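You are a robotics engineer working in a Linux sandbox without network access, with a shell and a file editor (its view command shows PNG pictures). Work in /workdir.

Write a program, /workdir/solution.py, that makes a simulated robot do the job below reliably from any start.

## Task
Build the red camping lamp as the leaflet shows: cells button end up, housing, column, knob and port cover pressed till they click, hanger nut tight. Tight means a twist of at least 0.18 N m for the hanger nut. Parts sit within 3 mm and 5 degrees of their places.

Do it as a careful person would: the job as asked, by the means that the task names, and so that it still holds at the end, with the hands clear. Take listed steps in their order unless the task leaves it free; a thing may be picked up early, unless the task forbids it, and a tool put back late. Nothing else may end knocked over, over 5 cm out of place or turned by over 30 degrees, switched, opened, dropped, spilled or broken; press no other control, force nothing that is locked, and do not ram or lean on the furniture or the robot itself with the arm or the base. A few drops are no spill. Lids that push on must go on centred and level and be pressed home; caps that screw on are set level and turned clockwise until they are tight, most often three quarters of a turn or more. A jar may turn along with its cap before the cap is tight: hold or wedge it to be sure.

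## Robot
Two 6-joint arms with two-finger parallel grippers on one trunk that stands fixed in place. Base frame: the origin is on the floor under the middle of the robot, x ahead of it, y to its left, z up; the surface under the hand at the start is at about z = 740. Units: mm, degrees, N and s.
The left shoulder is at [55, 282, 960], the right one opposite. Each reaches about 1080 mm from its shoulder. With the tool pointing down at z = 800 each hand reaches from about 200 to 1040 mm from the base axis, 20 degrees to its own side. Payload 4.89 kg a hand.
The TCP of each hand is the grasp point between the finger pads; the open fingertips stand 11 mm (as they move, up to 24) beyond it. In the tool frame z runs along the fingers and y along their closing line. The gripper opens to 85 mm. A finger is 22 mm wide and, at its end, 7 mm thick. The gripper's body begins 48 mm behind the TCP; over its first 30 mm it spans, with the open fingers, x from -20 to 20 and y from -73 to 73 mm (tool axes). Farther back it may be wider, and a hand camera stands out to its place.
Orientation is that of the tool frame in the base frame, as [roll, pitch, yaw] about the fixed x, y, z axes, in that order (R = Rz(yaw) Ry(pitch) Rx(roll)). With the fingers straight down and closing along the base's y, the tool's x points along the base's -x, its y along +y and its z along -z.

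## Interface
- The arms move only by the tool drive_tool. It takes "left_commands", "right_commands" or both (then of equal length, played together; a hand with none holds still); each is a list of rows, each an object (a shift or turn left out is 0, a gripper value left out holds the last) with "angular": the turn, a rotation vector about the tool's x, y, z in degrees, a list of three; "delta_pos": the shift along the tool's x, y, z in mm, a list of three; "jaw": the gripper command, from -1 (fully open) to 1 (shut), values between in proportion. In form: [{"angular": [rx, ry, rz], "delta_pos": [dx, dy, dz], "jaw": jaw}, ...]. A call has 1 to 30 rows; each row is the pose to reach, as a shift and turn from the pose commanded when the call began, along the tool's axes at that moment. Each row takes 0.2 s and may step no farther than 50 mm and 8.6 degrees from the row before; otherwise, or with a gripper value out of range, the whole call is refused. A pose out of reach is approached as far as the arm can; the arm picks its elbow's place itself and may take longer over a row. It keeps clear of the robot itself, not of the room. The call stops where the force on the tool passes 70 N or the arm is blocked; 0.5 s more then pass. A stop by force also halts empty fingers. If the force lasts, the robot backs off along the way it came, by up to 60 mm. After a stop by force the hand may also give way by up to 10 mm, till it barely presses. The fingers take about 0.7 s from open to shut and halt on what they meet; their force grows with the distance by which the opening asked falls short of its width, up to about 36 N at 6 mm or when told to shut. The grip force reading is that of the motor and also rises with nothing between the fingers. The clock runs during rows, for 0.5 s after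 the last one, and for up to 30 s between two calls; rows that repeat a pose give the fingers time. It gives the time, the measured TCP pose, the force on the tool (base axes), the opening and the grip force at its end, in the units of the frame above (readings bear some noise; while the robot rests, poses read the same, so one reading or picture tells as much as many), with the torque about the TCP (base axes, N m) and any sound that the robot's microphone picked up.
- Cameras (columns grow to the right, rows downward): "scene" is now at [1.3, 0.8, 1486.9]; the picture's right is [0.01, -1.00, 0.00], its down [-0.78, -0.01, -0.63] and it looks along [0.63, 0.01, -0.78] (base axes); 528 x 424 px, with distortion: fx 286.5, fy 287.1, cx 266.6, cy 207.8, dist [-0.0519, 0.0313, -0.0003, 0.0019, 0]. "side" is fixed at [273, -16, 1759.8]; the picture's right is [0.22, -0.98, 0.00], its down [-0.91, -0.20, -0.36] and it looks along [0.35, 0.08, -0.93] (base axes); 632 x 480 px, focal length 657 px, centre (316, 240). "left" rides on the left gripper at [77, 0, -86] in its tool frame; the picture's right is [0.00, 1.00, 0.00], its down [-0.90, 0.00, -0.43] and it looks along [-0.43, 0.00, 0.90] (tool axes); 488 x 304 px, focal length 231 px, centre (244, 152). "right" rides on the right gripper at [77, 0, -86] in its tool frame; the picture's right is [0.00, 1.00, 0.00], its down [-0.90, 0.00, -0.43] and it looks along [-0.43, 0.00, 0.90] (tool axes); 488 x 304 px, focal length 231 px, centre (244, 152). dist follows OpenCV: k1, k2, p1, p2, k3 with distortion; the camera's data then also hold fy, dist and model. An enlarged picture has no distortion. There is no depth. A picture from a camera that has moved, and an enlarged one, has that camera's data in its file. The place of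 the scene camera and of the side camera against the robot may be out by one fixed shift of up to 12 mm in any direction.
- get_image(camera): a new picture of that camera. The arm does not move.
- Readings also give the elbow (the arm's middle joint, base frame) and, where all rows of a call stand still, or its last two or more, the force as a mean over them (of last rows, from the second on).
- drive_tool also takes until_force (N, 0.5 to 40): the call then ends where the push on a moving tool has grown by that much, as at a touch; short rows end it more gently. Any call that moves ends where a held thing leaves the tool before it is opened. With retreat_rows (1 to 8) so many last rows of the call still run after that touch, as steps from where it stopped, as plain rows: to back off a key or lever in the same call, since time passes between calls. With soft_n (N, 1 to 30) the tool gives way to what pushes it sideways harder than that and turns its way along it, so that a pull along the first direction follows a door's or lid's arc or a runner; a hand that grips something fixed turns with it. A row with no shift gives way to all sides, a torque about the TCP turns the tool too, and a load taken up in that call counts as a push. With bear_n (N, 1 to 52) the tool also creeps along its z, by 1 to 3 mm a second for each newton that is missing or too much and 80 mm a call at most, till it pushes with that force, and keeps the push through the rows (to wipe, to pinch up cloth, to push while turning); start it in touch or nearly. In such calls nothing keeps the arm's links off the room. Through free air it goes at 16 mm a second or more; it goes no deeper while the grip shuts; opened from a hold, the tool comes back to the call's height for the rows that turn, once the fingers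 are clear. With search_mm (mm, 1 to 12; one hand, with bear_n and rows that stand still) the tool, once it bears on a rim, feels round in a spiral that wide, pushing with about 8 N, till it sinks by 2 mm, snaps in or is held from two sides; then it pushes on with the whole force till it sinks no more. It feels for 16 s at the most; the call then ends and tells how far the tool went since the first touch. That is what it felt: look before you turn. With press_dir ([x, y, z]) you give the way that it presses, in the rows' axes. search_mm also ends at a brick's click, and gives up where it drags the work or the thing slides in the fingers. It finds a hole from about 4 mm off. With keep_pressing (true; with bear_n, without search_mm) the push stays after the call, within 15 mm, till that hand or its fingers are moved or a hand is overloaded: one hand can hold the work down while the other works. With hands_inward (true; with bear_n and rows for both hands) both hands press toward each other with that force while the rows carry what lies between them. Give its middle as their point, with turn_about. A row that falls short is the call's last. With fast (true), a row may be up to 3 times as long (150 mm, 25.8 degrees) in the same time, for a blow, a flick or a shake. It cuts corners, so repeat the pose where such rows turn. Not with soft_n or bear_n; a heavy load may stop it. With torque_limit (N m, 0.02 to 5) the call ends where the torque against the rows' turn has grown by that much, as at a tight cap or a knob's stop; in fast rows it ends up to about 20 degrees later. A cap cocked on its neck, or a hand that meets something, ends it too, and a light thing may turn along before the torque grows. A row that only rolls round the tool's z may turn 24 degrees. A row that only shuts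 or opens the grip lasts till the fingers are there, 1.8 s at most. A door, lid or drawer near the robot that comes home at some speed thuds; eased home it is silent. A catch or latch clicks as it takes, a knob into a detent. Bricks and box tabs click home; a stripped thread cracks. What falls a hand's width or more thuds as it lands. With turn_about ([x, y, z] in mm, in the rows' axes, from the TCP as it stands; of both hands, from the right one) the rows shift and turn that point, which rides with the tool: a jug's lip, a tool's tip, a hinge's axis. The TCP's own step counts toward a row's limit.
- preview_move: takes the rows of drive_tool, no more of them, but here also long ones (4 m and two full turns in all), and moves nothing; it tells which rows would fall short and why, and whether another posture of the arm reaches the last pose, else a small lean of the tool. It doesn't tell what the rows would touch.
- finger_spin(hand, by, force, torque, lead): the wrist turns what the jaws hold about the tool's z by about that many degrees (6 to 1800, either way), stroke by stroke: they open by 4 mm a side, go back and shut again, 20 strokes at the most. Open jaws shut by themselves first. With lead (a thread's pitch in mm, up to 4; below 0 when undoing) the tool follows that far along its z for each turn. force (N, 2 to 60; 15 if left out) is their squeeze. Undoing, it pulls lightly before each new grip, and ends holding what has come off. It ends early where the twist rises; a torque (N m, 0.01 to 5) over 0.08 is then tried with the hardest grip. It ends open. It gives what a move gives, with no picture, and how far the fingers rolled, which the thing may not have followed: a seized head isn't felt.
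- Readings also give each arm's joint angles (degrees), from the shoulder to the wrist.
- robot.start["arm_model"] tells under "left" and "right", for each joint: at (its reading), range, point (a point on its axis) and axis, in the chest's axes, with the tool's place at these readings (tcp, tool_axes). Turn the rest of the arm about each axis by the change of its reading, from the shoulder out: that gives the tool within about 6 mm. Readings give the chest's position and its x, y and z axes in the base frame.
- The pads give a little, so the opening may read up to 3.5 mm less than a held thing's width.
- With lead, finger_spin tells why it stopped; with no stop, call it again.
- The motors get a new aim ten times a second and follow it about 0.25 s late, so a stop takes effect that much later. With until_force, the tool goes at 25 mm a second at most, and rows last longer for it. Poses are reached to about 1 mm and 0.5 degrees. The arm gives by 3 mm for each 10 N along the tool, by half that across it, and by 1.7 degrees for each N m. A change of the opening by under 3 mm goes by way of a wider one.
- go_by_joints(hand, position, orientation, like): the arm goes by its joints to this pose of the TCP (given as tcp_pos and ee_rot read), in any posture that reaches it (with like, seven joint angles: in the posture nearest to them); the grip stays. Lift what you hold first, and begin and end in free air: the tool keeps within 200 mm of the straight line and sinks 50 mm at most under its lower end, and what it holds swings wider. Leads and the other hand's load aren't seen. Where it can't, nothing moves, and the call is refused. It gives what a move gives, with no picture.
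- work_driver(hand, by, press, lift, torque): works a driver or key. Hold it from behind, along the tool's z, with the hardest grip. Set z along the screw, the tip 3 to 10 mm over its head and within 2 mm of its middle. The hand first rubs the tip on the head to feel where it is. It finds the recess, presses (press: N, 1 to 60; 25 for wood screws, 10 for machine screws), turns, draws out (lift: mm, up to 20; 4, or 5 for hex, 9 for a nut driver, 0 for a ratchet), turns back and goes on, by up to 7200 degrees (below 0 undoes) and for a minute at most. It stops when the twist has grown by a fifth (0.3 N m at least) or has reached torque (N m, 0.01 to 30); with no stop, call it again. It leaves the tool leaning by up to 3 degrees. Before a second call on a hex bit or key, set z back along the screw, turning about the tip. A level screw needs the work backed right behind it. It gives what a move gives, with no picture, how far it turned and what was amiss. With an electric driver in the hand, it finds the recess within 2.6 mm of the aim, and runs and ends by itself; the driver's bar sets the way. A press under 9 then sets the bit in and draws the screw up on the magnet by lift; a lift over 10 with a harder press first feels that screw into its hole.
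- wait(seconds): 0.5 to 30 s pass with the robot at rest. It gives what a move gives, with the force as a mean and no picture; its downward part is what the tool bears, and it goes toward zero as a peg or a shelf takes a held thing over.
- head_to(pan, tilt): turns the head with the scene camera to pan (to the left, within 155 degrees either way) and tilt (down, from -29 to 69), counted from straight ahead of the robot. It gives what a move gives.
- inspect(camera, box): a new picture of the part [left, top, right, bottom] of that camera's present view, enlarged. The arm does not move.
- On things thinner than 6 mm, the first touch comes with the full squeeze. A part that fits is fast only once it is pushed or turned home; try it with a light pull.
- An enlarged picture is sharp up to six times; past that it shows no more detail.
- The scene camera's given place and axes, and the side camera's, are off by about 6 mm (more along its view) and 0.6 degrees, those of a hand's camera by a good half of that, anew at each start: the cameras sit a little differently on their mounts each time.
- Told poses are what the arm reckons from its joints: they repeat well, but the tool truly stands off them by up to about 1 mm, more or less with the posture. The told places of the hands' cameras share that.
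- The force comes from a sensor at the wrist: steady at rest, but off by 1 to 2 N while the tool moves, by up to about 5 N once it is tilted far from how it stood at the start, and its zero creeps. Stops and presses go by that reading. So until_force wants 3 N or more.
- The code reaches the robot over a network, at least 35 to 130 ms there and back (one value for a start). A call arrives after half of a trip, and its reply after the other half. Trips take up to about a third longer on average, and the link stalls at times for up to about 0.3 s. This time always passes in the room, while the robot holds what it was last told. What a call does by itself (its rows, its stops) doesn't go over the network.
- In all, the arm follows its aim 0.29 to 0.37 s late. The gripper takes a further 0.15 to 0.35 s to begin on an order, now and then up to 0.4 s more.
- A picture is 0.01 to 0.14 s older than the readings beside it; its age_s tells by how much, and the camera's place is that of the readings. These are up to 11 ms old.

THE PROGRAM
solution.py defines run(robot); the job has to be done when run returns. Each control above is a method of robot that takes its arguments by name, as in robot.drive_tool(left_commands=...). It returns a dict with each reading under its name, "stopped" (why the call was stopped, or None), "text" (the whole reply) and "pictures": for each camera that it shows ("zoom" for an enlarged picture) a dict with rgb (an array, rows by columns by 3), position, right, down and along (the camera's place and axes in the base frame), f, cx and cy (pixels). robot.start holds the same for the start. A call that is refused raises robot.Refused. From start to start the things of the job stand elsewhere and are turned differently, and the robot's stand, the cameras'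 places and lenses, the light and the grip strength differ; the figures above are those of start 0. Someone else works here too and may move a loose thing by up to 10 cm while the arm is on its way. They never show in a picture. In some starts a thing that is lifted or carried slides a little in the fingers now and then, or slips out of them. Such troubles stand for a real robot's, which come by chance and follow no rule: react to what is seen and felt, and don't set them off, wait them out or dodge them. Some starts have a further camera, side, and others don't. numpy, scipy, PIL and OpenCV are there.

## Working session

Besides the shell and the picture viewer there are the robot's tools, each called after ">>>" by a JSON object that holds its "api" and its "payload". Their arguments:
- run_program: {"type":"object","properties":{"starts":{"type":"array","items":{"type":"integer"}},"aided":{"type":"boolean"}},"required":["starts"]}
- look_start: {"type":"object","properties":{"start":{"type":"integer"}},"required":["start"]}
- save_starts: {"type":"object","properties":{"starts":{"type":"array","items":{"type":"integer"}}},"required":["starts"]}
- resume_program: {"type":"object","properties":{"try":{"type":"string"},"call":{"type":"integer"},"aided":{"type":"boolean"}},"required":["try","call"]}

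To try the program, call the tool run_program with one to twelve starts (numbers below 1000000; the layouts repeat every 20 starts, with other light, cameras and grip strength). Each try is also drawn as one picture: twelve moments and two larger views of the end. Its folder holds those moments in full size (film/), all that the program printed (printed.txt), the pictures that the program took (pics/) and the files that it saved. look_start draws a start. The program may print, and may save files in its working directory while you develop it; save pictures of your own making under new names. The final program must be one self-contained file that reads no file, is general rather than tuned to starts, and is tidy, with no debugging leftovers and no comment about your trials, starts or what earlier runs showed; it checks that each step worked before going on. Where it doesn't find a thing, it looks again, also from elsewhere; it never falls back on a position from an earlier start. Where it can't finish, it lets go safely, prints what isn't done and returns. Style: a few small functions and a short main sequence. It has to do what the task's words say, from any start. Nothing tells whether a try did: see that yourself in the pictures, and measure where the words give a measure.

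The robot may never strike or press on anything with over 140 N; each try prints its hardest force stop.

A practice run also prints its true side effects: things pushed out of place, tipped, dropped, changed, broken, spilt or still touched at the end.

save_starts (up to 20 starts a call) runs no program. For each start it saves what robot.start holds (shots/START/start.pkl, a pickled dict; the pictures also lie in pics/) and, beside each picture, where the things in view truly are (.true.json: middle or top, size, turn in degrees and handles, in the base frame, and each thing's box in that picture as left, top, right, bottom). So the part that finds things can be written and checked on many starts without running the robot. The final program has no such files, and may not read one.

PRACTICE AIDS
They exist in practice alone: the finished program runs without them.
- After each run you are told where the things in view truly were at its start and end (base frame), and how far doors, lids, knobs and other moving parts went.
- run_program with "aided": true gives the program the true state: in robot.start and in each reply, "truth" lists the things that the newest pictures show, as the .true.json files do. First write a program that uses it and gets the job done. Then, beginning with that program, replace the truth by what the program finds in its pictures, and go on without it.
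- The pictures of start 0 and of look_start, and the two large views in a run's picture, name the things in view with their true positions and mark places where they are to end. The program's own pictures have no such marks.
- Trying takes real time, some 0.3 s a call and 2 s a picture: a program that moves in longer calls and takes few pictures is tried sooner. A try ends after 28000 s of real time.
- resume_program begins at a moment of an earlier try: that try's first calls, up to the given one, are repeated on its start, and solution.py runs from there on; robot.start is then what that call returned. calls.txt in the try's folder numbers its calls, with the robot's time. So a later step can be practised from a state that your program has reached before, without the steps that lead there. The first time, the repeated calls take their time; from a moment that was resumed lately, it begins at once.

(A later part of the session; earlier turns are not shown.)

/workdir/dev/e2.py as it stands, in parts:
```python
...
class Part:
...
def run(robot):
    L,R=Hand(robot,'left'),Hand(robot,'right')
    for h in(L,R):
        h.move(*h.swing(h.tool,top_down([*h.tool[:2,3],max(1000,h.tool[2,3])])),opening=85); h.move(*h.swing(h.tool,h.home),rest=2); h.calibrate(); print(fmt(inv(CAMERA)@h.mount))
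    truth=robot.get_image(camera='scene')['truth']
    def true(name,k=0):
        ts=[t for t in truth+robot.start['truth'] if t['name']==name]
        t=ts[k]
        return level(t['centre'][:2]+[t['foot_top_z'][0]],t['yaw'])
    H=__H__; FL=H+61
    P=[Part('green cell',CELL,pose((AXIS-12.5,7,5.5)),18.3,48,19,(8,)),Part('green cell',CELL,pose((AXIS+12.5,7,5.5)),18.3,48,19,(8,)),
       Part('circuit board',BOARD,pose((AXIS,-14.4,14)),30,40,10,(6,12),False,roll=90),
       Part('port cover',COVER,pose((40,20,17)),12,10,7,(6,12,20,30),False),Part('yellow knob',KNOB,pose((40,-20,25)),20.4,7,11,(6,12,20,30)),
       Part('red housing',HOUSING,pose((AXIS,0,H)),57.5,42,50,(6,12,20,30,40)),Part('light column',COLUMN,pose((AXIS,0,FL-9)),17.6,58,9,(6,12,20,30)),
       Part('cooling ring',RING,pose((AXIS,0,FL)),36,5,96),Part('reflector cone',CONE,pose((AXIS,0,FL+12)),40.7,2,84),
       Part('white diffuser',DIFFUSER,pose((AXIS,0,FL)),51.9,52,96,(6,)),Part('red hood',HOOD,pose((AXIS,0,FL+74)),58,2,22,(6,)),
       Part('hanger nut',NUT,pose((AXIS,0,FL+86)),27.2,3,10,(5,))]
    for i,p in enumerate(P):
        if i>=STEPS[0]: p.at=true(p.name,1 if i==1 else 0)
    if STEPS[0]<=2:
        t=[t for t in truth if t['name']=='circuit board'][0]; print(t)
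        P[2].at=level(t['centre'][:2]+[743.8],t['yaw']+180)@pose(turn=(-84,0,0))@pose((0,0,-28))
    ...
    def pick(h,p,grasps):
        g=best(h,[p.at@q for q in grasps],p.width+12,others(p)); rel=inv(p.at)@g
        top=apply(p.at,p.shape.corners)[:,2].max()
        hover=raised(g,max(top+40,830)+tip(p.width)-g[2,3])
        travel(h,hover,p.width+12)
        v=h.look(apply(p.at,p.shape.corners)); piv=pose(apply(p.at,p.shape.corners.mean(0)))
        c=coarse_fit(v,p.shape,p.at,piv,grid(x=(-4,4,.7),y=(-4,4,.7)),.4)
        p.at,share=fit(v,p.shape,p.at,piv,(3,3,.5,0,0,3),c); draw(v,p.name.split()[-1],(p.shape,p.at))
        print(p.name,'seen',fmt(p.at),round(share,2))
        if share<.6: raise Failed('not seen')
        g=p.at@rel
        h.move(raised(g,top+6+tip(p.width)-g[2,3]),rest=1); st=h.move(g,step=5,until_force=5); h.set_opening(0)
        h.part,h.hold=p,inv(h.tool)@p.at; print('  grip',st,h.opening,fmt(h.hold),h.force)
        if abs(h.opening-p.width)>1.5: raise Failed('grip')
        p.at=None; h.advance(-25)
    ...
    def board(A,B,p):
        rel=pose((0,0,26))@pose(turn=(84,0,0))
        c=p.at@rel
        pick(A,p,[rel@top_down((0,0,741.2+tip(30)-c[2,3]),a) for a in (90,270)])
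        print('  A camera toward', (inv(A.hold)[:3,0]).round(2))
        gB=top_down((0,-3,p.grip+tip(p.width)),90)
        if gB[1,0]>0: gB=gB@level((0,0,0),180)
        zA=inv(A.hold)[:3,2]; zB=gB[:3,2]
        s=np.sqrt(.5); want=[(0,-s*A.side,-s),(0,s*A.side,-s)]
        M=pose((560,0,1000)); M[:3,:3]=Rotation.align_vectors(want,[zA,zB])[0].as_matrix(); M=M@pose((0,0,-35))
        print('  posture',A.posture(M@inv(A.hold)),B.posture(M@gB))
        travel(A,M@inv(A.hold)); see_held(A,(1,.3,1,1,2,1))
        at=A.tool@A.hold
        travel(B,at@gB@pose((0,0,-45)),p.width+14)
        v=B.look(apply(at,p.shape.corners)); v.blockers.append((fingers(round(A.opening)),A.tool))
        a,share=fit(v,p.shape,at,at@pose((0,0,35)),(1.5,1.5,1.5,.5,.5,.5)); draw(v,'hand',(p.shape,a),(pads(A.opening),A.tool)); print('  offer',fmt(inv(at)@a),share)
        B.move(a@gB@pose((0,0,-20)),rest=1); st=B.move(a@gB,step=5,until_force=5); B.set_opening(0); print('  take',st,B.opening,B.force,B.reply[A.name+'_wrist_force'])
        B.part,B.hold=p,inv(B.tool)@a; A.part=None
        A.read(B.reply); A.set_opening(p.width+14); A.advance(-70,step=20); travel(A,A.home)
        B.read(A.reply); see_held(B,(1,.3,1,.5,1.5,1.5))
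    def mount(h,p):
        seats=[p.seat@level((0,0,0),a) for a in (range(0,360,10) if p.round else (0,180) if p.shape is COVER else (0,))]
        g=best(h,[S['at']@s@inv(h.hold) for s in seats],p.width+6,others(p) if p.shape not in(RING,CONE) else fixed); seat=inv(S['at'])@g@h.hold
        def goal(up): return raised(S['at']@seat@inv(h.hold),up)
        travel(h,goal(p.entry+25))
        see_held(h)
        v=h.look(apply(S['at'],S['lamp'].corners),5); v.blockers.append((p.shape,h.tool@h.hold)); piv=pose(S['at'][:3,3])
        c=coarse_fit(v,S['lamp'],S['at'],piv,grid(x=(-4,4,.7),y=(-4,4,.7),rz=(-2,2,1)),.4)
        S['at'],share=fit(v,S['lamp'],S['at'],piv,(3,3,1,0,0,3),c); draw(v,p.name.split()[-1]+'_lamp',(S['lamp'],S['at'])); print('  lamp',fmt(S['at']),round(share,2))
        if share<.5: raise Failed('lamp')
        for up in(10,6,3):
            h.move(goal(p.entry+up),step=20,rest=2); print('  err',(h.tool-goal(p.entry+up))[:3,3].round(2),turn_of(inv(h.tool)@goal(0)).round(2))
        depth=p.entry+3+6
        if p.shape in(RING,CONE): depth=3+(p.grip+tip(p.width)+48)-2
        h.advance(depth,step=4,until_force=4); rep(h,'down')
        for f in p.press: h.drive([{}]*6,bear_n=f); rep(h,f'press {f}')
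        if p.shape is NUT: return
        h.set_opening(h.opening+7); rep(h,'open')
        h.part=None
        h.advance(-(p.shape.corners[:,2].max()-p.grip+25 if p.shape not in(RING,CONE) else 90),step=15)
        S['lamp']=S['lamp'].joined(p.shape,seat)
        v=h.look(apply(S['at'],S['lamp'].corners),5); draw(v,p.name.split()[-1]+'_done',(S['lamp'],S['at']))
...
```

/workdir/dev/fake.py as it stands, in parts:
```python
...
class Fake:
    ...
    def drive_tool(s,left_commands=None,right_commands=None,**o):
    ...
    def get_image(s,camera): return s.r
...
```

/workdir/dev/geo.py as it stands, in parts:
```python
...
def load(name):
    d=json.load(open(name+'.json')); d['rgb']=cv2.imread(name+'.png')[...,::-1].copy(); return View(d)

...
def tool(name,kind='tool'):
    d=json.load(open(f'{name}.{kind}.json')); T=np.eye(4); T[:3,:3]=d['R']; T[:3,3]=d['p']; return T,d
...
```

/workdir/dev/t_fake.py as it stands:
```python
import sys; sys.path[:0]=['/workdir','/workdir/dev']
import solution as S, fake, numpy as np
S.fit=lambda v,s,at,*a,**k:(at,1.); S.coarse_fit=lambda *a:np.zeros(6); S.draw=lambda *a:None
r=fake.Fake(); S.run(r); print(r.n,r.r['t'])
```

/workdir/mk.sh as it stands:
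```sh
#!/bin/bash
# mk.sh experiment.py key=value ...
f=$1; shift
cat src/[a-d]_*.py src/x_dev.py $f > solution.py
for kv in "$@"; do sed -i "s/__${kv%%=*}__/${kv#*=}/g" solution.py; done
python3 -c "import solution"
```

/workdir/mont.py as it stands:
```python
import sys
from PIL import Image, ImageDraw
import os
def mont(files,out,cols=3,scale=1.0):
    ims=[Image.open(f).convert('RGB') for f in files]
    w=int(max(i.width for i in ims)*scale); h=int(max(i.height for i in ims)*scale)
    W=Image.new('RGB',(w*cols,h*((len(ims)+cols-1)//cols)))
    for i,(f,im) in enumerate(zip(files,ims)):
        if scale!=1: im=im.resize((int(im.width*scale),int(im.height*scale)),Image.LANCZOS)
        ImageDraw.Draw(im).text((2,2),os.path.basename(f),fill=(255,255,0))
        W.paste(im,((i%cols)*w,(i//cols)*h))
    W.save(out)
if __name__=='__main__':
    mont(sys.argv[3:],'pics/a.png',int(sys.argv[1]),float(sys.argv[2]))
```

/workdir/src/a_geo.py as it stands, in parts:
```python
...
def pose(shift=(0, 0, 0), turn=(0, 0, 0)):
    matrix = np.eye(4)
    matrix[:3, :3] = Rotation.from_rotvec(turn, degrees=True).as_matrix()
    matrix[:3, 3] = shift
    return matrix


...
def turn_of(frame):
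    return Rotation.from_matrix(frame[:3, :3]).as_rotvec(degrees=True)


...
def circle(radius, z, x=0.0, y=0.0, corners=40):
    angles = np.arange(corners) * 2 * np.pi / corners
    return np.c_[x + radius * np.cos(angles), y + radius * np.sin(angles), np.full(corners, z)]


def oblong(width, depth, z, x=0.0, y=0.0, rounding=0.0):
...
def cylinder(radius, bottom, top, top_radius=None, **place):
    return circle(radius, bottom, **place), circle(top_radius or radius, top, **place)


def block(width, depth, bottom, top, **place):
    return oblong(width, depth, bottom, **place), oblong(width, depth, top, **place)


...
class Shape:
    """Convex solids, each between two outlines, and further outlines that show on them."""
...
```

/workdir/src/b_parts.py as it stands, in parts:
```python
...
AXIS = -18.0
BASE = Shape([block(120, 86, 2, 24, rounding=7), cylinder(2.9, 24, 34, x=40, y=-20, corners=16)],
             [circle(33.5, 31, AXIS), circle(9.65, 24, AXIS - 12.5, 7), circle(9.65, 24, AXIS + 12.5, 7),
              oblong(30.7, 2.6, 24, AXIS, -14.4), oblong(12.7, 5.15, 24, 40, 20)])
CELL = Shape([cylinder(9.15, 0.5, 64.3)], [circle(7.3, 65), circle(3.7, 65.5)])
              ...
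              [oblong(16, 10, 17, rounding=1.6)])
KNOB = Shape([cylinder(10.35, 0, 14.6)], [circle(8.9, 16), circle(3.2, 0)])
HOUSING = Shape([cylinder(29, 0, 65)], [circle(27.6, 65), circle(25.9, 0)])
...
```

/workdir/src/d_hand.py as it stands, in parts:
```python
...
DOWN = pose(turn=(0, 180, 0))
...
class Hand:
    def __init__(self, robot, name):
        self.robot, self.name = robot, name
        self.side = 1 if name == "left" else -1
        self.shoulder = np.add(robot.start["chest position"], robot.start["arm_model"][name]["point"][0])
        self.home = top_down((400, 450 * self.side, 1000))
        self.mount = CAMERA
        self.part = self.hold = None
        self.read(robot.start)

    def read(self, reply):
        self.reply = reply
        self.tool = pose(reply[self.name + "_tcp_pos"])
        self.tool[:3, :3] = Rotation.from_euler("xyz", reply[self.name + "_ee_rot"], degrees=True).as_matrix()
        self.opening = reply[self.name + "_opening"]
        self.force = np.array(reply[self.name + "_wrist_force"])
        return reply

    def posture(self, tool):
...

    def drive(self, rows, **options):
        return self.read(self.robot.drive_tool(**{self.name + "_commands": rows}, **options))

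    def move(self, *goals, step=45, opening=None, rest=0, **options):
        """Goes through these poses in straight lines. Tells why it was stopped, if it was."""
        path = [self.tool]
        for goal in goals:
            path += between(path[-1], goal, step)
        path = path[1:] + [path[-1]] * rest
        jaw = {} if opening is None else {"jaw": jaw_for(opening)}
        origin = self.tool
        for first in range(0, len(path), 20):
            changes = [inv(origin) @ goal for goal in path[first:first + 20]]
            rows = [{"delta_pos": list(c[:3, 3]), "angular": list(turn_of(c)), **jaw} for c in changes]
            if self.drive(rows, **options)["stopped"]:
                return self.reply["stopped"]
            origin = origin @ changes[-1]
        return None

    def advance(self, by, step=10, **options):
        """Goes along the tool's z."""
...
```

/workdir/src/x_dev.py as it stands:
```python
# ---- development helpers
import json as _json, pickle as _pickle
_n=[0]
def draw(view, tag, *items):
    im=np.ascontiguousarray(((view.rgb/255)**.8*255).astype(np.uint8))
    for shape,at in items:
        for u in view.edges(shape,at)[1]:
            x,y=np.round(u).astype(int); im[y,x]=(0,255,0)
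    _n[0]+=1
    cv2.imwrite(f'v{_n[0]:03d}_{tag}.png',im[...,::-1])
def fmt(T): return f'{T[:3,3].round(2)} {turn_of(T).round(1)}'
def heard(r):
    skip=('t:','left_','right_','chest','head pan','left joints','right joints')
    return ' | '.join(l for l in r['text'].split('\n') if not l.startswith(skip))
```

```bash
cd /workdir && head -48 runs/008_start0/printed.txt | cut -c1-230; python3 mont.py 4 .8 runs/008_start0/v0{05,06,07,08,09,10,11,12,13,14,15,16,17,18,19,20,21,22,23,24}*.png 2>&1 | tail -1; ls runs/008_start0
```

```text
[-1.2  4.7  2.4] [-0.1  0.2  0.1]
[ 0.19 -0.31  2.13] [0.2 0.1 0. ]
{'name': 'circuit board', 'centre': [701.0, 178.0, 744.0], 'size': [30.0, 10.0, 56.0], 'yaw': -91.0, 'tilt': 84, 'foot_top_z': [736.0, 752.0]}
STEP 0 green cell
  gap 12.0 of 23
green cell seen [812.33 393.53 740.44] [  0.   -0.  -38.6] 0.94
  grip None 18.3 [-1.700e-01  6.000e-02  7.136e+01] [-69.2 166.1   0.3] [-0.3 -0.2 -0.2]
  gap 11.9 of 34
  held [ 0.07 -0.32 -0.09] [-0.2 -0.1 -0. ] foot [-0.28  0.   71.27] 0.84
  lamp [6.3916e+02 3.9000e-01 7.4183e+02] [   0.    -0.  -151.6] 0.82
  err [-0.23  0.08 -0.09] [ 0.21 -0.15 -0.16]
  err [-0.23  0.08 -0.39] [ 0.21 -0.15 -0.16]
  err [-0.13  0.08  0.51] [-0.29  0.15  0.34]
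   down foot [-30.54   7.5    4.71] F [-0.2  0.2  0.9] [-0.05, -0.09, 0.02] 18.3 t 28.4 stopped in row 8 (left hand): the force on the tool changed by as much as was asked; the commanded pose now lies on the row's line, as far alo
   press 8 foot [-30.65   7.6    4.61] F [-1.3  1.   8.2] [0.04, 0.13, 0.01] 18.3 t 30.3 
   open foot [-30.77   7.61   4.61] F [-0.1  0.4  0.2] [-0.05, -0.01, 0.01] 26.0 t 32.1 
STEP 1 green cell
  gap 11.9 of 22
green cell seen [711.5  276.74 739.75] [  0.   -0.  139.2] 0.9
  grip None 18.3 [-1.000e-02  5.300e-01  7.215e+01] [-1.664e+02 -6.850e+01  1.000e-01] [0.6 0.5 0.6]
  gap 5.1 of 34
  held [ 0.15 -0.58 -0.62] [-0.2 -0.1 -0. ] foot [-1.000e-02  2.200e-01  7.152e+01] 0.87
  lamp [6.3948e+02 4.8000e-01 7.4161e+02] [   0.    -0.  -151.7] 0.84
  err [-0.73 -0.38 -0.33] [0.01 0.22 0.04]
  err [ 0.57 -0.08  0.57] [0.01 0.22 0.04]
  err [-0.13 -0.08 -0.43] [ 0.21 -0.18  0.04]
   down foot [-5.63  7.04  4.77] F [-0.2  0.1  0.8] [-0.01, -0.02, 0.0] 18.3 t 52.5 stopped in row 8 (left hand): the force on the tool changed by as much as was asked; the commanded pose now lies on the row's line, as far along a
   press 8 foot [-5.58  7.09  4.67] F [-0.5  1.3  7.8] [-0.02, -0.09, 0.0] 18.3 t 54.4 
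   open foot [-5.58  7.09  4.67] F [-0.2  0.4  0.1] [-0.05, -0.03, 0.0] 26.0 t 56.0 
STEP 2 circuit board
  gap 8.2 of 1
circuit board seen [728.36 178.32 740.65] [-65.3 -64.1  71.2] 0.9
  grip None 30.0 [-25.82  -0.03  23.4 ] [73.8 73.8 66.3] [ 0.2  0.5 -0.1]
  A camera toward [0.   0.11 0.99]
  posture (np.float64(487.09149548759984), np.float64(0.7557846325894283), np.float64(-105.43398199825408)) (np.float64(494.61543144310156), np.float64(0.7564898731474777), np.float64(105.87926201543794))
  held [-0.02 -0.03 -0.7 ] [-0.1 -0.5  0. ] foot [-2.606e+01 -1.000e-02  2.246e+01] 0.93
  offer [0.15 0.68 0.64] [-0.1 -0.  -0.2] 0.8253521126760563
  take None 30.0 [ 0.9 -0.2  0.3] [-0.4, -1.3, 1.1]
  held [-0.14  0.37  0.14] [ 0.1 -0.  -0. ] foot [-2.92 -0.08 62.69] 0.82
  gap 3.1 of 1
  held [ 0.1   0.02 -0.03] [-0.  -0.1 -0. ] foot [-2.970e+00 -6.000e-02  6.266e+01] 0.82
  lamp [6.3953e+02 4.2000e-01 7.4194e+02] [   0.    -0.  -151.6] 0.96
  err [-0.11 -0.02  0.11] [-0.28  0.33 -0.2 ]
  err [-0.11 -0.02  0.01] [-0.08 -0.17  0.3 ]
  err [-0.21 -0.12  0.01] [ 0.42  0.13 -0.19]
   down foot [-18.39 -14.26   8.62] F [-1.2 -2.6  1.7] [-0.04, 0.06, 0.02] 30.0 t 101.8 
   press 6 foot [-18.34 -14.28   8.51] F [-1.1 -1.7  6.7] [-0.03, 0.16, 0.02] 30.0 t 103.7 
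   press 12 foot [-18.32 -14.12   8.52] F [-2.7 -2.4 12.9] [-0.09, 0.18, 0.01] 30.0 t 105.6 
FileNotFoundError: [Errno 2] No such file or directory: 'runs/008_start0/v024*.png'
calls.txt
film
film.png
pics
printed.txt
solution.py
v001_cell.png
v002_cell_held.png
v003_cell_lamp.png
v004_cell_done.png
v005_cell.png
v006_cell_held.png
v007_cell_lamp.png
v008_cell_done.png
v009_board.png
v010_board_held.png
v011_hand.png
v012_board_held.png
v013_board_held.png
v014_board_lamp.png
v015_board_done.png
v016_cover.png
v017_cover_held.png
v018_cover_lamp.png
v019_cover_done.png
v020_knob.png
v021_knob_held.png
v022_knob_lamp.png
v023_knob_done.png
```

```bash
cd /workdir && python3 mont.py 3 1 runs/008_start0/v0{11,12,14,15,17,19,20,21,23}*.png
```

```text
(no output)
```

View /workdir/pics/a.png

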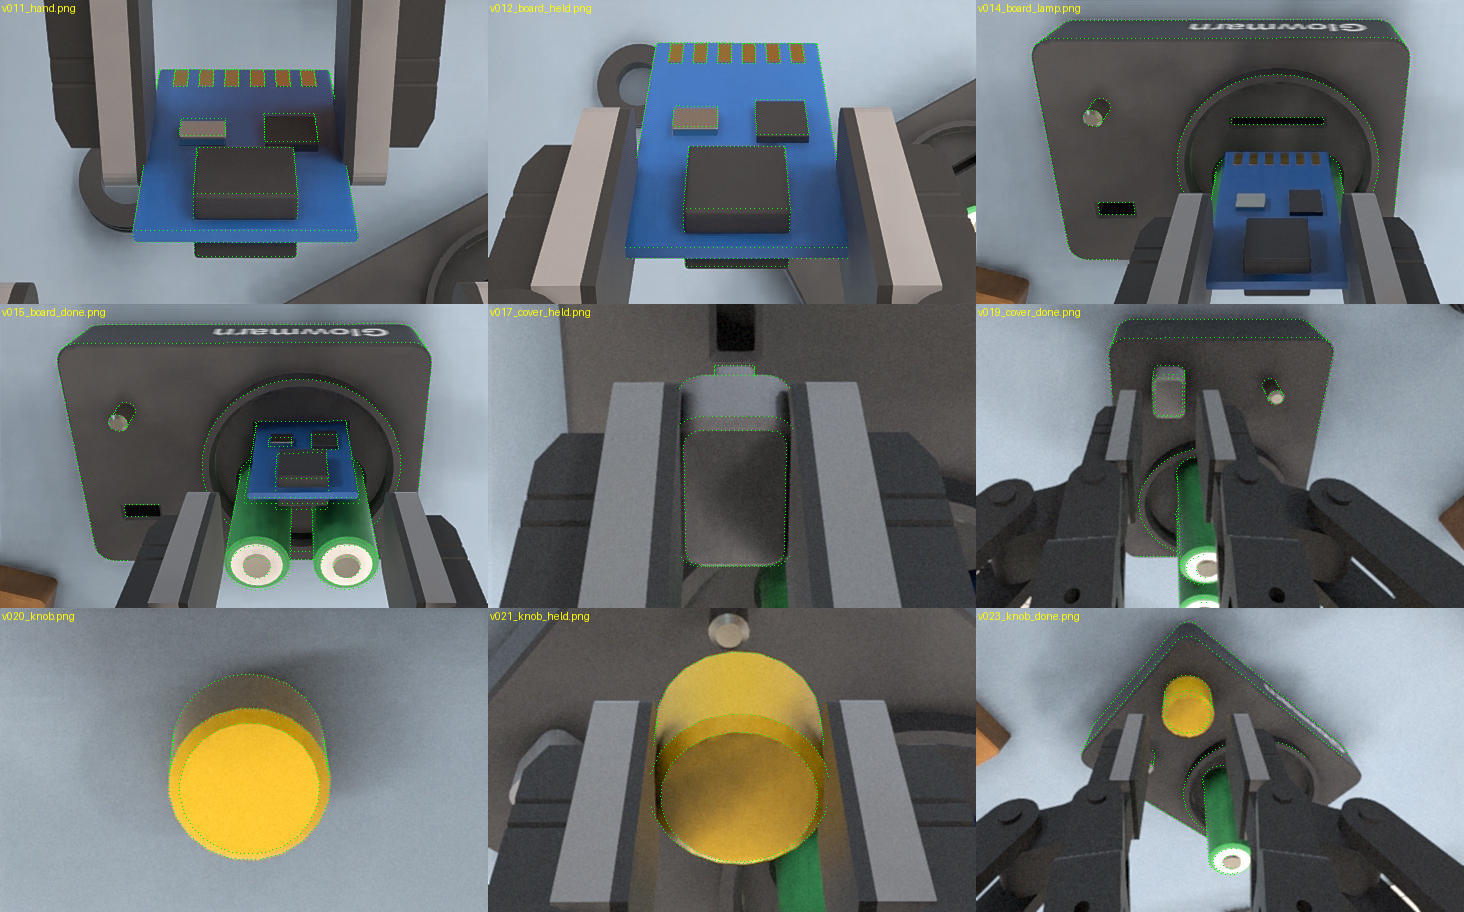

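```bash
cd /workdir
python3 - <<'E'
s=open('src/b_parts.py').read()
s=s.replace('''BASE = Shape([block(120, 86, 2, 24, rounding=7), cylinder(2.9, 24, 34, x=40, y=-20, corners=16)],
             [circle(33.5, 31, AXIS), circle(9.65, 24, AXIS - 12.5, 7), circle(9.65, 24, AXIS + 12.5, 7),
              oblong(30.7, 2.6, 24, AXIS, -14.4), oblong(12.7, 5.15, 24, 40, 20)])''','''BASE = Shape([block(120, 86, 3, 25, rounding=7), cylinder(2.9, 25, 35, x=40, y=-20, corners=16)],
             [circle(33.5, 32, AXIS), circle(9.65, 25, AXIS - 12.5, 7), circle(9.65, 25, AXIS + 12.5, 7),
              oblong(30.7, 2.6, 25, AXIS, -14.4), oblong(12.7, 5.15, 25, 40, 20)])''')
s=s.replace("KNOB = Shape([cylinder(10.35, 0, 14.6)], [circle(8.9, 16), circle(3.2, 0)])","KNOB = Shape([cylinder(10.5, 0, 14.5)], [circle(9, 16), circle(3.2, 0)])")
open('src/b_parts.py','w').write(s)
s=open('src/d_hand.py').read()
s=s.replace('''        self.part = self.hold = None
        self.read(robot.start)

    def read(self, reply):
        self.reply = reply
        self.tool = pose(reply[self.name + "_tcp_pos"])
        self.tool[:3, :3] = Rotation.from_euler("xyz", reply[self.name + "_ee_rot"], degrees=True).as_matrix()
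''','''        self.part = self.hold = None
        self.read(robot.start, DOWN)

    def read(self, reply, aim):
        """Takes in the readings. Their angles are coarse, so the aim's turn counts where they agree."""
        self.reply = reply
        self.tool = pose(reply[self.name + "_tcp_pos"])
        self.tool[:3, :3] = Rotation.from_euler("xyz", reply[self.name + "_ee_rot"], degrees=True).as_matrix()
        if norm(turn_of(inv(aim) @ self.tool)) < 0.8:
            self.tool[:3, :3] = aim[:3, :3]
''')
s=s.replace('''    def drive(self, rows, **options):
        return self.read(self.robot.drive_tool(**{self.name + "_commands": rows}, **options))
''','''    def drive(self, rows, aim=None, **options):
        reply = self.robot.drive_tool(**{self.name + "_commands": rows}, **options)
        return self.read(reply, self.tool if aim is None else aim)
''')
s=s.replace('''            if self.drive(rows, **options)["stopped"]:
                return self.reply["stopped"]
            origin = origin @ changes[-1]
''','''            origin = origin @ changes[-1]
            if self.drive(rows, origin, **options)["stopped"]:
                return self.reply["stopped"]
''')
open('src/d_hand.py','w').write(s)
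s=open('dev/e2.py').read()
s=s.replace("A.read(B.reply); ","").replace("B.read(A.reply); ","")
s=s.replace(",7,5.5)",",7,6)").replace("-14.4,14)),30,40,10","-14.4,10)),30,40,15").replace("(40,20,17)),12,10,7,(6,12,20,30)","(40,20,19)),12,10,6,(12,)").replace("(40,-20,25)),20.4,7,11,(6,12,20,30)","(40,-20,26)),20.7,7,10,(12,)")
s=s.replace("(3,3,.5,0,0,3),c)","(3,3,.15,0,0,3),c)")
s=s.replace("57.5,42,50,(6,12,20,30,40)","57.5,42,48,(6,12,20)").replace("17.6,58,9,(6,12,20,30)","17.6,58,9,(6,12,20)")
s=s.replace("depth=p.entry+3+6","depth=p.entry+3+10")
open('dev/e2.py','w').write(s)
E
./mk.sh dev/e2.py "STEPS=(5,7)" H=25 && python3 dev/t_fake.py | tail -3; tail -3 runs/008_start0/calls.txt
```

```text
   press 20 foot [-18.   0.  67.] F [0. 0. 0.] [0.0, 0.0, 0.0] 17.37018779342723 t 54.500000000000014 
   open foot [-18.   0.  67.] F [0. 0. 0.] [0.0, 0.0, 0.0] 24.128099032378937 t 55.20000000000002 
36 60.20000000000002
115 176.3 s inspect
116 180.2 s drive_tool
117 180.3 s get_image
```

>>> {"api": "resume_program", "payload": {"try": "008_start0", "call": 117, "aided": true}}

```text
start 0: the program crashed; ended at 187 s after 7 calls; force stops 0; side effects: none; picture: runs/009_start0/film.png
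truly, at the start (base frame, mm): lamp base middle [639.0, 0.0, 758.0], turned -152.0 degrees; green cell middle [813.0, 394.0, 773.0], turned -39.0 degrees; green cell middle [711.0, 277.0, 773.0], turned 140.0 degrees; circuit board middle [701.0, 178.0, 744.0], turned -91.0 degrees; cooling ring middle [517.0, 62.0, 746.0], turned 0.0 degrees; reflector cone middle [797.0, -286.0, 749.0], turned -136.0 degrees; white diffuser middle [661.0, -252.0, 777.0], turned -47.0 degrees; red hood middle [704.0, -381.0, 746.0], turned 93.0 degrees; red housing middle [585.0, 418.0, 772.0], turned -70.0 degrees; yellow knob middle [661.0, 279.0, 748.0], turned 146.0 degrees; port cover middle [696.0, 125.0, 748.0], turned 131.0 degrees; light column middle [574.0, -135.0, 799.0], turned -80.0 degrees; hanger nut middle [855.0, -185.0, 759.0], turned 112.0 degrees; cell stand middle [605.0, 245.0, 751.0], turned -90.0 degrees; column stand middle [574.0, -135.0, 748.0], turned -80.0 degrees; leaflet middle [896.0, 69.0, 873.0], turned -94.0 degrees
truly, at the end (base frame, mm): lamp base middle [640.0, 0.0, 758.0], turned -151.0 degrees; green cell middle [670.0, 8.0, 779.0], turned -72.0 degrees; green cell middle [648.0, -4.0, 779.0], turned 169.0 degrees; circuit board middle [649.0, 21.0, 778.0], turned 29.0 degrees; cooling ring middle [517.0, 62.0, 746.0], turned 0.0 degrees; reflector cone middle [797.0, -286.0, 749.0], turned -136.0 degrees; white diffuser middle [661.0, -252.0, 777.0], turned -47.0 degrees; red hood middle [704.0, -381.0, 746.0], turned 93.0 degrees; red housing middle [585.0, 418.0, 772.0], turned -70.0 degrees; yellow knob middle [595.0, -1.0, 774.0], turned 127.0 degrees; port cover middle [614.0, -36.0, 768.0], turned -152.0 degrees; light column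 middle [574.0, -135.0, 799.0], turned -80.0 degrees; hanger nut middle [855.0, -185.0, 759.0], turned 112.0 degrees; cell stand middle [605.0, 245.0, 751.0], turned -90.0 degrees; column stand middle [574.0, -135.0, 748.0], turned -80.0 degrees
[-1.18  4.72  2.41] [-0.   0.2  0.1]
[ 0.18 -0.35  1.99] [0.2 0.1 0. ]
Traceback (most recent call last):
  File "solution.py", line 464, in run
    fixed=[(LEAFLET,true('leaflet')@level((0,0,0),0)),(CSTAND,true('cell stand')),(LSTAND,true('column stand'))]
                    ~~~~^^^^^^^^^^^
  File "solution.py", line 447, in true
    t=ts[k]
      ~~^^^
IndexError: list index out of range
```

```bash
cd /workdir && python3 - <<'E'
import json
T=json.load(open('shots/0/pics/000_scene.true.json'))['things']
T=[{k:t[k] for k in('name','centre','yaw','foot_top_z')} for t in T]
s=open('dev/e2.py').read()
s=s.replace("truth=robot.get_image(camera='scene')['truth']","truth=T0").replace("truth+robot.start['truth']","truth")
s="T0="+repr(T)+"\n"+s
open('dev/e2.py','w').write(s)
E
./mk.sh dev/e2.py "STEPS=(5,7)" H=25 && python3 dev/t_fake.py | tail -1
```

```text
36 60.20000000000002
```

>>> {"api": "resume_program", "payload": {"try": "008_start0", "call": 117, "aided": true}}

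```text
start 0: the program ran to its end; ended at 254 s after 47 calls; force stops 0; side effects: none; picture: runs/010_start0/film.png
truly, at the start (base frame, mm): lamp base middle [639.0, 0.0, 758.0], turned -152.0 degrees; green cell middle [813.0, 394.0, 773.0], turned -39.0 degrees; green cell middle [711.0, 277.0, 773.0], turned 140.0 degrees; circuit board middle [701.0, 178.0, 744.0], turned -91.0 degrees; cooling ring middle [517.0, 62.0, 746.0], turned 0.0 degrees; reflector cone middle [797.0, -286.0, 749.0], turned -136.0 degrees; white diffuser middle [661.0, -252.0, 777.0], turned -47.0 degrees; red hood middle [704.0, -381.0, 746.0], turned 93.0 degrees; red housing middle [585.0, 418.0, 772.0], turned -70.0 degrees; yellow knob middle [661.0, 279.0, 748.0], turned 146.0 degrees; port cover middle [696.0, 125.0, 748.0], turned 131.0 degrees; light column middle [574.0, -135.0, 799.0], turned -80.0 degrees; hanger nut middle [855.0, -185.0, 759.0], turned 112.0 degrees; cell stand middle [605.0, 245.0, 751.0], turned -90.0 degrees; column stand middle [574.0, -135.0, 748.0], turned -80.0 degrees; leaflet middle [896.0, 69.0, 873.0], turned -94.0 degrees
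truly, at the end (base frame, mm): lamp base middle [640.0, 0.0, 758.0], turned -152.0 degrees; green cell middle [670.0, 8.0, 779.0], turned -72.0 degrees; green cell middle [648.0, -4.0, 779.0], turned 169.0 degrees; circuit board middle [649.0, 21.0, 778.0], turned 28.0 degrees; cooling ring middle [517.0, 62.0, 746.0], turned 0.0 degrees; reflector cone middle [797.0, -286.0, 749.0], turned -136.0 degrees; white diffuser middle [661.0, -252.0, 777.0], turned -47.0 degrees; red hood middle [704.0, -381.0, 746.0], turned 93.0 degrees; red housing middle [655.0, 8.0, 799.0], turned -62.0 degrees; yellow knob middle [595.0, -2.0, 774.0], turned 127.0 degrees; port cover middle [614.0, -37.0, 768.0], turned -152.0 degrees; light column middle [655.0, 8.0, 870.0], turned -61.0 degrees; hanger nut middle [855.0, -185.0, 759.0], turned 112.0 degrees; cell stand middle [605.0, 245.0, 751.0], turned -90.0 degrees; column stand middle [574.0, -135.0, 748.0], turned -80.0 degrees
[-1.16  4.74  2.4 ] [-0.   0.2  0.1]
[ 0.17 -0.36  1.99] [0.2 0.1 0. ]
STEP 5 red housing
  gap 11.9 of 22
red housing seen [584.49 417.27 740.51] [ -0.   0. -70.] 0.9
  grip None 58.0 [ 0.13 -0.63 61.39] [ 127.3 -127.3   -0. ] [-0.8  0.9  2.7]
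  gap 11.1 of 34
  held [-0.26  0.63 -0.4 ] [-0.1  0.3  0. ] foot [ 0.2   0.13 60.98] 0.79
  lamp [ 6.3933e+02 -3.9000e-01  7.4109e+02] [  -0.     0.  -151.6] 0.78
  err [ 0.04  0.59 -0.17] [ 0. -0.  0.]
  err [ 0.14  0.69 -0.07] [-0. -0. -0.]
  err [-0.06 -0.51 -0.27] [-0.  0.  0.]
   down foot [-18.45  -0.54  25.93] F [ 0.3  1.7 -0.9] [-0.07, -0.07, 0.01] 58.0 t 207.9 heard: snap | stopped in row 15 (left hand): the force on the tool changed by as much as was asked; the commanded pose now lies on the row's line, as far along as the tool got
   press 6 foot [-18.4   -0.45  25.93] F [-0.6  2.4  3.8] [-0.06, 0.1, 0.0] 58.0 t 209.8 
   press 12 foot [-18.4   -0.45  25.93] F [-3.2  3.7 12.6] [-0.07, 0.09, 0.0] 58.0 t 211.7 
   press 20 foot [-18.49  -0.41  25.93] F [-4.4  4.4 18.6] [-0.03, 0.19, 0.0] 58.0 t 213.6 
   open foot [-18.4   -0.45  25.93] F [0.1 0.9 0. ] [-0.11, 0.02, 0.01] 65.2 t 216.3 
STEP 6 light column
  gap 11.9 of 22
light column seen [ 574.7  -135.47  747.07] [ -0.   -0.  -80.7] 0.87
  grip None 18.1 [ 0.52 -0.09 82.43] [ 127.3 -127.3   -0. ] [ 0.4 -0.5  0.1]
  gap 11.9 of 34
  held [ 0.11  0.11 -0.43] [ 0.  -0.2  0. ] foot [ 3.9e-01 -2.0e-02  8.2e+01] 0.75
  lamp [ 6.3983e+02 -2.3000e-01  7.4148e+02] [   0.    -0.  -151.5] 0.86
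  err [-0.41 -0.33  0.83] [-0. -0. -0.]
  err [ 0.39  0.47 -0.17] [-0. -0.  0.]
  err [-0.51 -0.73 -0.47] [-0. -0.  0.]
   down foot [-17.66   0.19  76.43] F [ 0.7  0.5 -0.7] [0.07, -0.05, 0.01] 18.1 t 241.2 heard: snap | stopped in row 5 (right hand): the force on the tool changed by as much as was asked; the commanded pose now lies on the row's line, as far along as the tool got
   press 6 foot [-1.798e+01  2.000e-02  7.623e+01] F [-0.2 -0.7  4.9] [0.04, 0.06, 0.0] 18.1 t 243.2 
   press 12 foot [-1.807e+01  7.000e-02  7.623e+01] F [-1.5 -1.7 12.6] [0.0, 0.16, 0.01] 18.1 t 245.1 
   press 20 foot [-1.820e+01  3.000e-02  7.623e+01] F [-2.9 -2.3 18.2] [-0.03, 0.17, 0.0] 18.1 t 247.0 
   open foot [-1.807e+01  7.000e-02  7.623e+01] F [ 0.3 -0.3  0.1] [0.04, 0.02, 0.0] 25.6 t 248.8
```

```bash
cd /workdir && python3 mont.py 3 1 runs/010_start0/v00[1-8]*.png; tail -1 runs/010_start0/calls.txt; sed -i 's/H=__H__; FL=H+61/H=26; FL=87/; s/pose((AXIS,0,FL-9))/pose((AXIS,0,77.3))/' dev/e2.py;  ./mk.sh dev/e2.py "STEPS=(7,11)" && python3 dev/t_fake.py | grep -E "STEP|gap|down"
```

```text
164 254.4 s get_image
STEP 7 cooling ring
  gap 11.9 of 22
  gap 12.0 of 34
   down foot [-18.    -0.   109.49] F [0. 0. 0.] [0.0, 0.0, 0.0] 35.81338028169014 t 23.000000000000004 
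STEP 8 reflector cone
  gap 12.0 of 23
  gap 12.0 of 34
   down foot [-18.    -0.   113.06] F [0. 0. 0.] [0.0, 0.0, 0.0] 40.52441314553991 t 47.500000000000014 
STEP 9 white diffuser
  gap 11.9 of 22
  gap 12.0 of 34
   down foot [-18.  -0.  77.] F [0. 0. 0.] [0.0, 0.0, 0.0] 51.750704225352116 t 69.80000000000001 
STEP 10 red hood
  gap 11.9 of 23
  gap 6.0 of 34
   down foot [-18.  -0. 151.] F [0. 0. 0.] [0.0, 0.0, 0.0] 57.8650234741784 t 90.69999999999999 
```

View /workdir/pics/a.png

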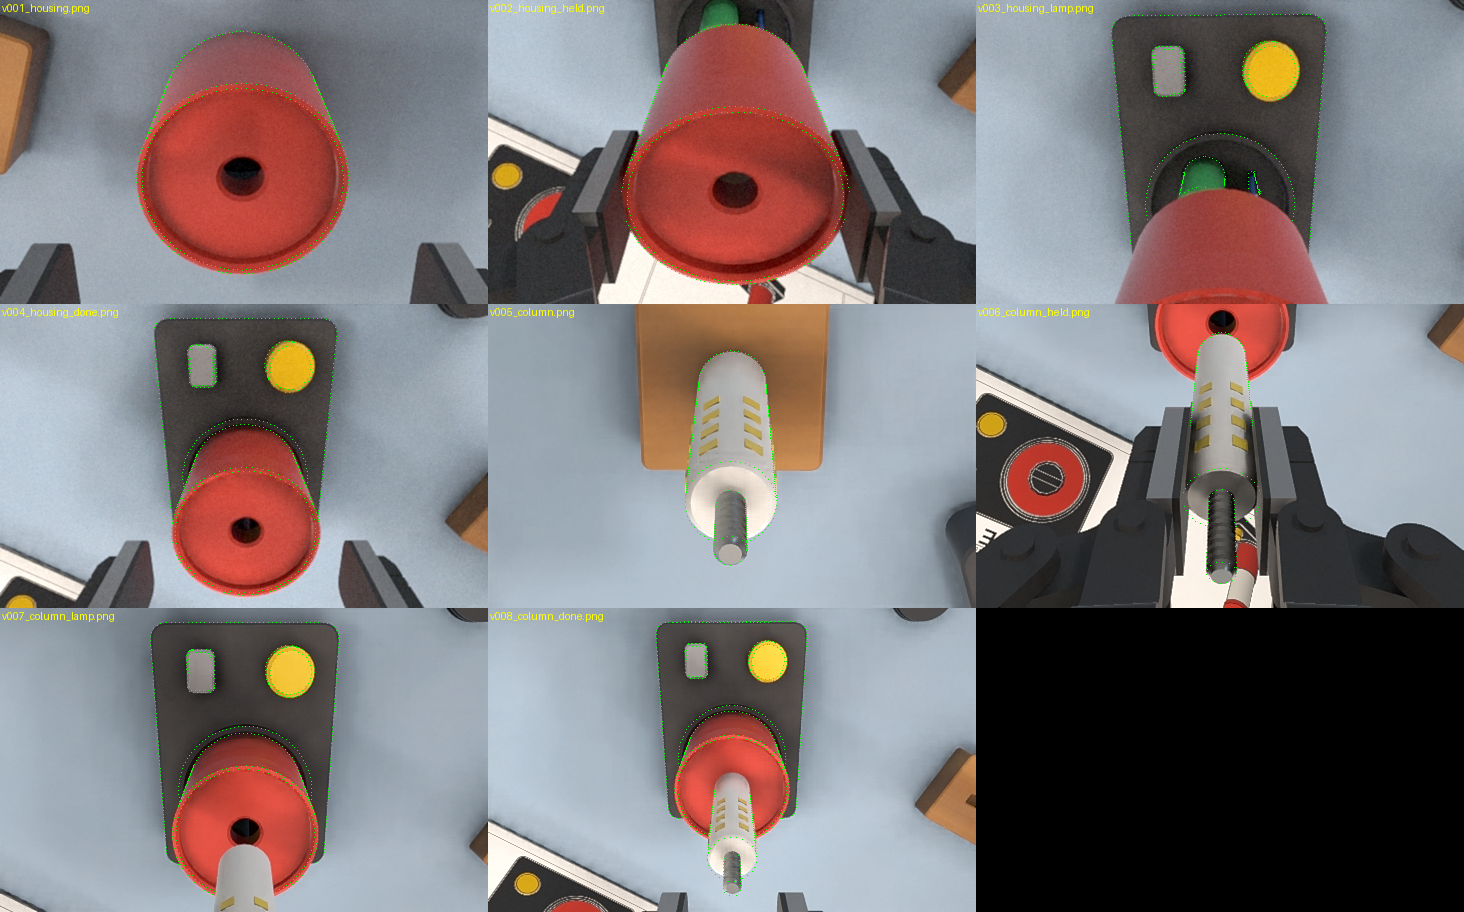

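>>> {"api": "resume_program", "payload": {"try": "010_start0", "call": 164, "aided": true}}

```text
start 0: the program crashed; ended at 350 s after 62 calls; force stops 0; side effects: ln hood is still touched; picture: runs/011_start0/film.png
truly, at the start (base frame, mm): lamp base middle [639.0, 0.0, 758.0], turned -152.0 degrees; green cell middle [813.0, 394.0, 773.0], turned -39.0 degrees; green cell middle [711.0, 277.0, 773.0], turned 140.0 degrees; circuit board middle [701.0, 178.0, 744.0], turned -91.0 degrees; cooling ring middle [517.0, 62.0, 746.0], turned 0.0 degrees; reflector cone middle [797.0, -286.0, 749.0], turned -136.0 degrees; white diffuser middle [661.0, -252.0, 777.0], turned -47.0 degrees; red hood middle [704.0, -381.0, 746.0], turned 93.0 degrees; red housing middle [585.0, 418.0, 772.0], turned -70.0 degrees; yellow knob middle [661.0, 279.0, 748.0], turned 146.0 degrees; port cover middle [696.0, 125.0, 748.0], turned 131.0 degrees; light column middle [574.0, -135.0, 799.0], turned -80.0 degrees; hanger nut middle [855.0, -185.0, 759.0], turned 112.0 degrees; cell stand middle [605.0, 245.0, 751.0], turned -90.0 degrees; column stand middle [574.0, -135.0, 748.0], turned -80.0 degrees; leaflet middle [896.0, 69.0, 873.0], turned -94.0 degrees
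truly, at the end (base frame, mm): lamp base middle [640.0, 0.0, 758.0], turned -152.0 degrees; green cell middle [670.0, 8.0, 779.0], turned -72.0 degrees; green cell middle [648.0, -4.0, 779.0], turned 169.0 degrees; circuit board middle [649.0, 21.0, 778.0], turned 28.0 degrees; cooling ring middle [656.0, 9.0, 832.0], turned -4.0 degrees; reflector cone middle [655.0, 9.0, 848.0], turned -113.0 degrees; white diffuser middle [656.0, 8.0, 863.0], turned -21.0 degrees; red hood middle [703.0, -381.0, 746.0], turned 93.0 degrees; red housing middle [655.0, 8.0, 799.0], turned -62.0 degrees; yellow knob middle [595.0, -2.0, 774.0], turned 127.0 degrees; port cover middle [614.0, -37.0, 768.0], turned -152.0 degrees; light column middle [655.0, 8.0, 870.0], turned -61.0 degrees; hanger nut middle [855.0, -185.0, 759.0], turned 112.0 degrees; column stand middle [574.0, -135.0, 748.0], turned -80.0 degrees; cell stand middle [605.0, 245.0, 751.0], turned -90.0 degrees
pen foot [-17.43  -1.83 161.73] F [ 0.3 -0.2  0.3] [0.04, 0.05, 0.01] 42.8 t 281.3 
STEP 8 reflector cone
  gap 12.0 of 23
reflector cone seen [ 797.17 -286.37  740.43] [   0.     0.  -136.6] 0.93
  grip None 40.5 [ 0.92 -0.4  23.57] [166.3 -68.9  -0. ] [-0.1  0.1  0.5]
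  gap 12.0 of 34
  held [-0.21  0.42 -0.57] [-0.   0.4  0. ] foot [8.600e-01 2.000e-02 2.299e+01] 0.97
  lamp [6.3994e+02 6.0000e-02 7.4076e+02] [   0.    -0.  -151.6] 0.74
  err [-0.13 -0.6   0.54] [-0.  0.  0.]
  err [-0.33  0.5   0.14] [-0. -0.  0.]
  err [-0.03 -0.5   0.24] [0. 0. 0.]
   down foot [-17.98   1.01 173.44] F [-0.4 -0.4 -0.2] [0.07, -0.07, 0.0] 40.5 t 307.4 stopped in row 6 (right hand): the force on the tool changed by as much as was asked; the commanded pose now lies on the row's line, as far along as the tool got
   open foot [-1.8240e+01  1.2000e-01  1.7364e+02] F [-0.4 -0.1 -0.1] [0.01, -0.07, 0.0] 47.6 t 308.7 
STEP 9 white diffuser
  gap 11.9 of 22
white diffuser seen [ 661.59 -252.23  741.13] [ -0.  -0. -47.] 0.99
  grip None 51.9 [ 0.59 -0.75 72.27] [  68.9 -166.3   -0. ] [-0.3 -0.2  0.7]
  gap 12.0 of 34
  held [ 0.16  0.67 -0.11] [-0.4 -0.1  0. ] foot [ 0.66  0.36 72.17] 0.92
  lamp [ 6.3983e+02 -1.3000e-01  7.4070e+02] [   0.    -0.  -151.5] 0.84
  err [ 0.6  -0.13  0.33] [-0.  0.  0.]
  err [-0.4  -0.23  0.03] [0. 0. 0.]
  err [ 0.1  -0.13  0.23] [-0. -0.  0.]
   down foot [-18.05   0.52  86.63] F [ 0.4 -0.1  1.5] [0.11, 0.1, 0.01] 51.9 t 335.2 stopped in row 8 (right hand): the force on the tool changed by as much as was asked; the commanded pose now lies on the row's line, as far along as the tool got
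   press 6 foot [-18.14   0.57  86.63] F [-0.5 -1.5  7. ] [0.17, 0.13, 0.02] 51.9 t 337.2 
   open foot [-18.1    0.44  86.63] F [ 0.  -0.3  0.3] [0.04, 0.0, 0.01] 58.8 t 338.9 
STEP 10 red hood
  gap 11.9 of 23
red hood seen [ 703.61 -381.16  740.57] [-0.  -0.  93.3] 0.86
  grip None 56.0 [ 0.28  0.39 21.03] [-142.8 -109.6    0. ] [ 0.2 -0.2  0.5]
Traceback (most recent call last):
  File "solution.py", line 555, in run
    else: pick(h,p,tops(p))
          ~~~~^^^^^^^^^^^^^
  File "solution.py", line 500, in pick
    if abs(h.opening-p.width)>1.5: raise Failed('grip')
                                   ^^^^^^^^^^^^^^^^^^^^
<run_path>.Failed: grip
```

```bash
cd /workdir && head -16 runs/011_start0/printed.txt | cut -c1-220; python3 mont.py 3 1 runs/011_start0/v0{01,02,03,04,06,07,08,11,12}*.png; cat runs/011_start0/calls.txt | tail -12
```

```text
[-1.16  4.66  1.97] [-0.1  0.2  0.1]
[ 0.21 -0.21  2.33] [0.3 0.1 0. ]
STEP 7 cooling ring
  gap 11.9 of 22
cooling ring seen [517.02  61.73 740.5 ] [-0.  -0.   0.8] 0.9
  grip None 36.0 [ 0.35  0.87 27.7 ] [ -46.6 -173.9    0. ] [ 0.   0.2 -0.3]
  gap 12.0 of 34
  held [ 1.12 -0.85 -0.25] [-0.1 -3.9 -0. ] foot [-0.39  0.06 27.41] 0.84
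  lamp [6.3901e+02 2.4000e-01 7.4100e+02] [  -0.    -0.  -151.5] 0.76
  err [0.32 0.34 0.23] [-0. -0.  0.]
  err [-0.18 -0.66  0.03] [-0.  0.  0.]
  err [-0.38  0.14  0.13] [0. 0. 0.]
   down foot [-17.47  -1.92 161.83] F [ 0.1 -0.2  1.2] [0.05, 0.05, 0.01] 36.0 t 280.0 stopped in row 9 (left hand): the force on the tool changed by as much as was asked; the commanded pose now lies on the row's line, a
   open foot [-17.43  -1.83 161.73] F [ 0.3 -0.2  0.3] [0.04, 0.05, 0.01] 42.8 t 281.3 
STEP 8 reflector cone
  gap 12.0 of 23
215 328.4 s drive_tool
216 333.1 s drive_tool
217 335.2 s drive_tool
218 337.2 s drive_tool
219 338.9 s drive_tool
220 340.4 s drive_tool
221 340.5 s inspect
222 345.2 s drive_tool
223 345.2 s inspect
224 346.6 s drive_tool
225 348.1 s drive_tool
226 350.1 s drive_tool
```

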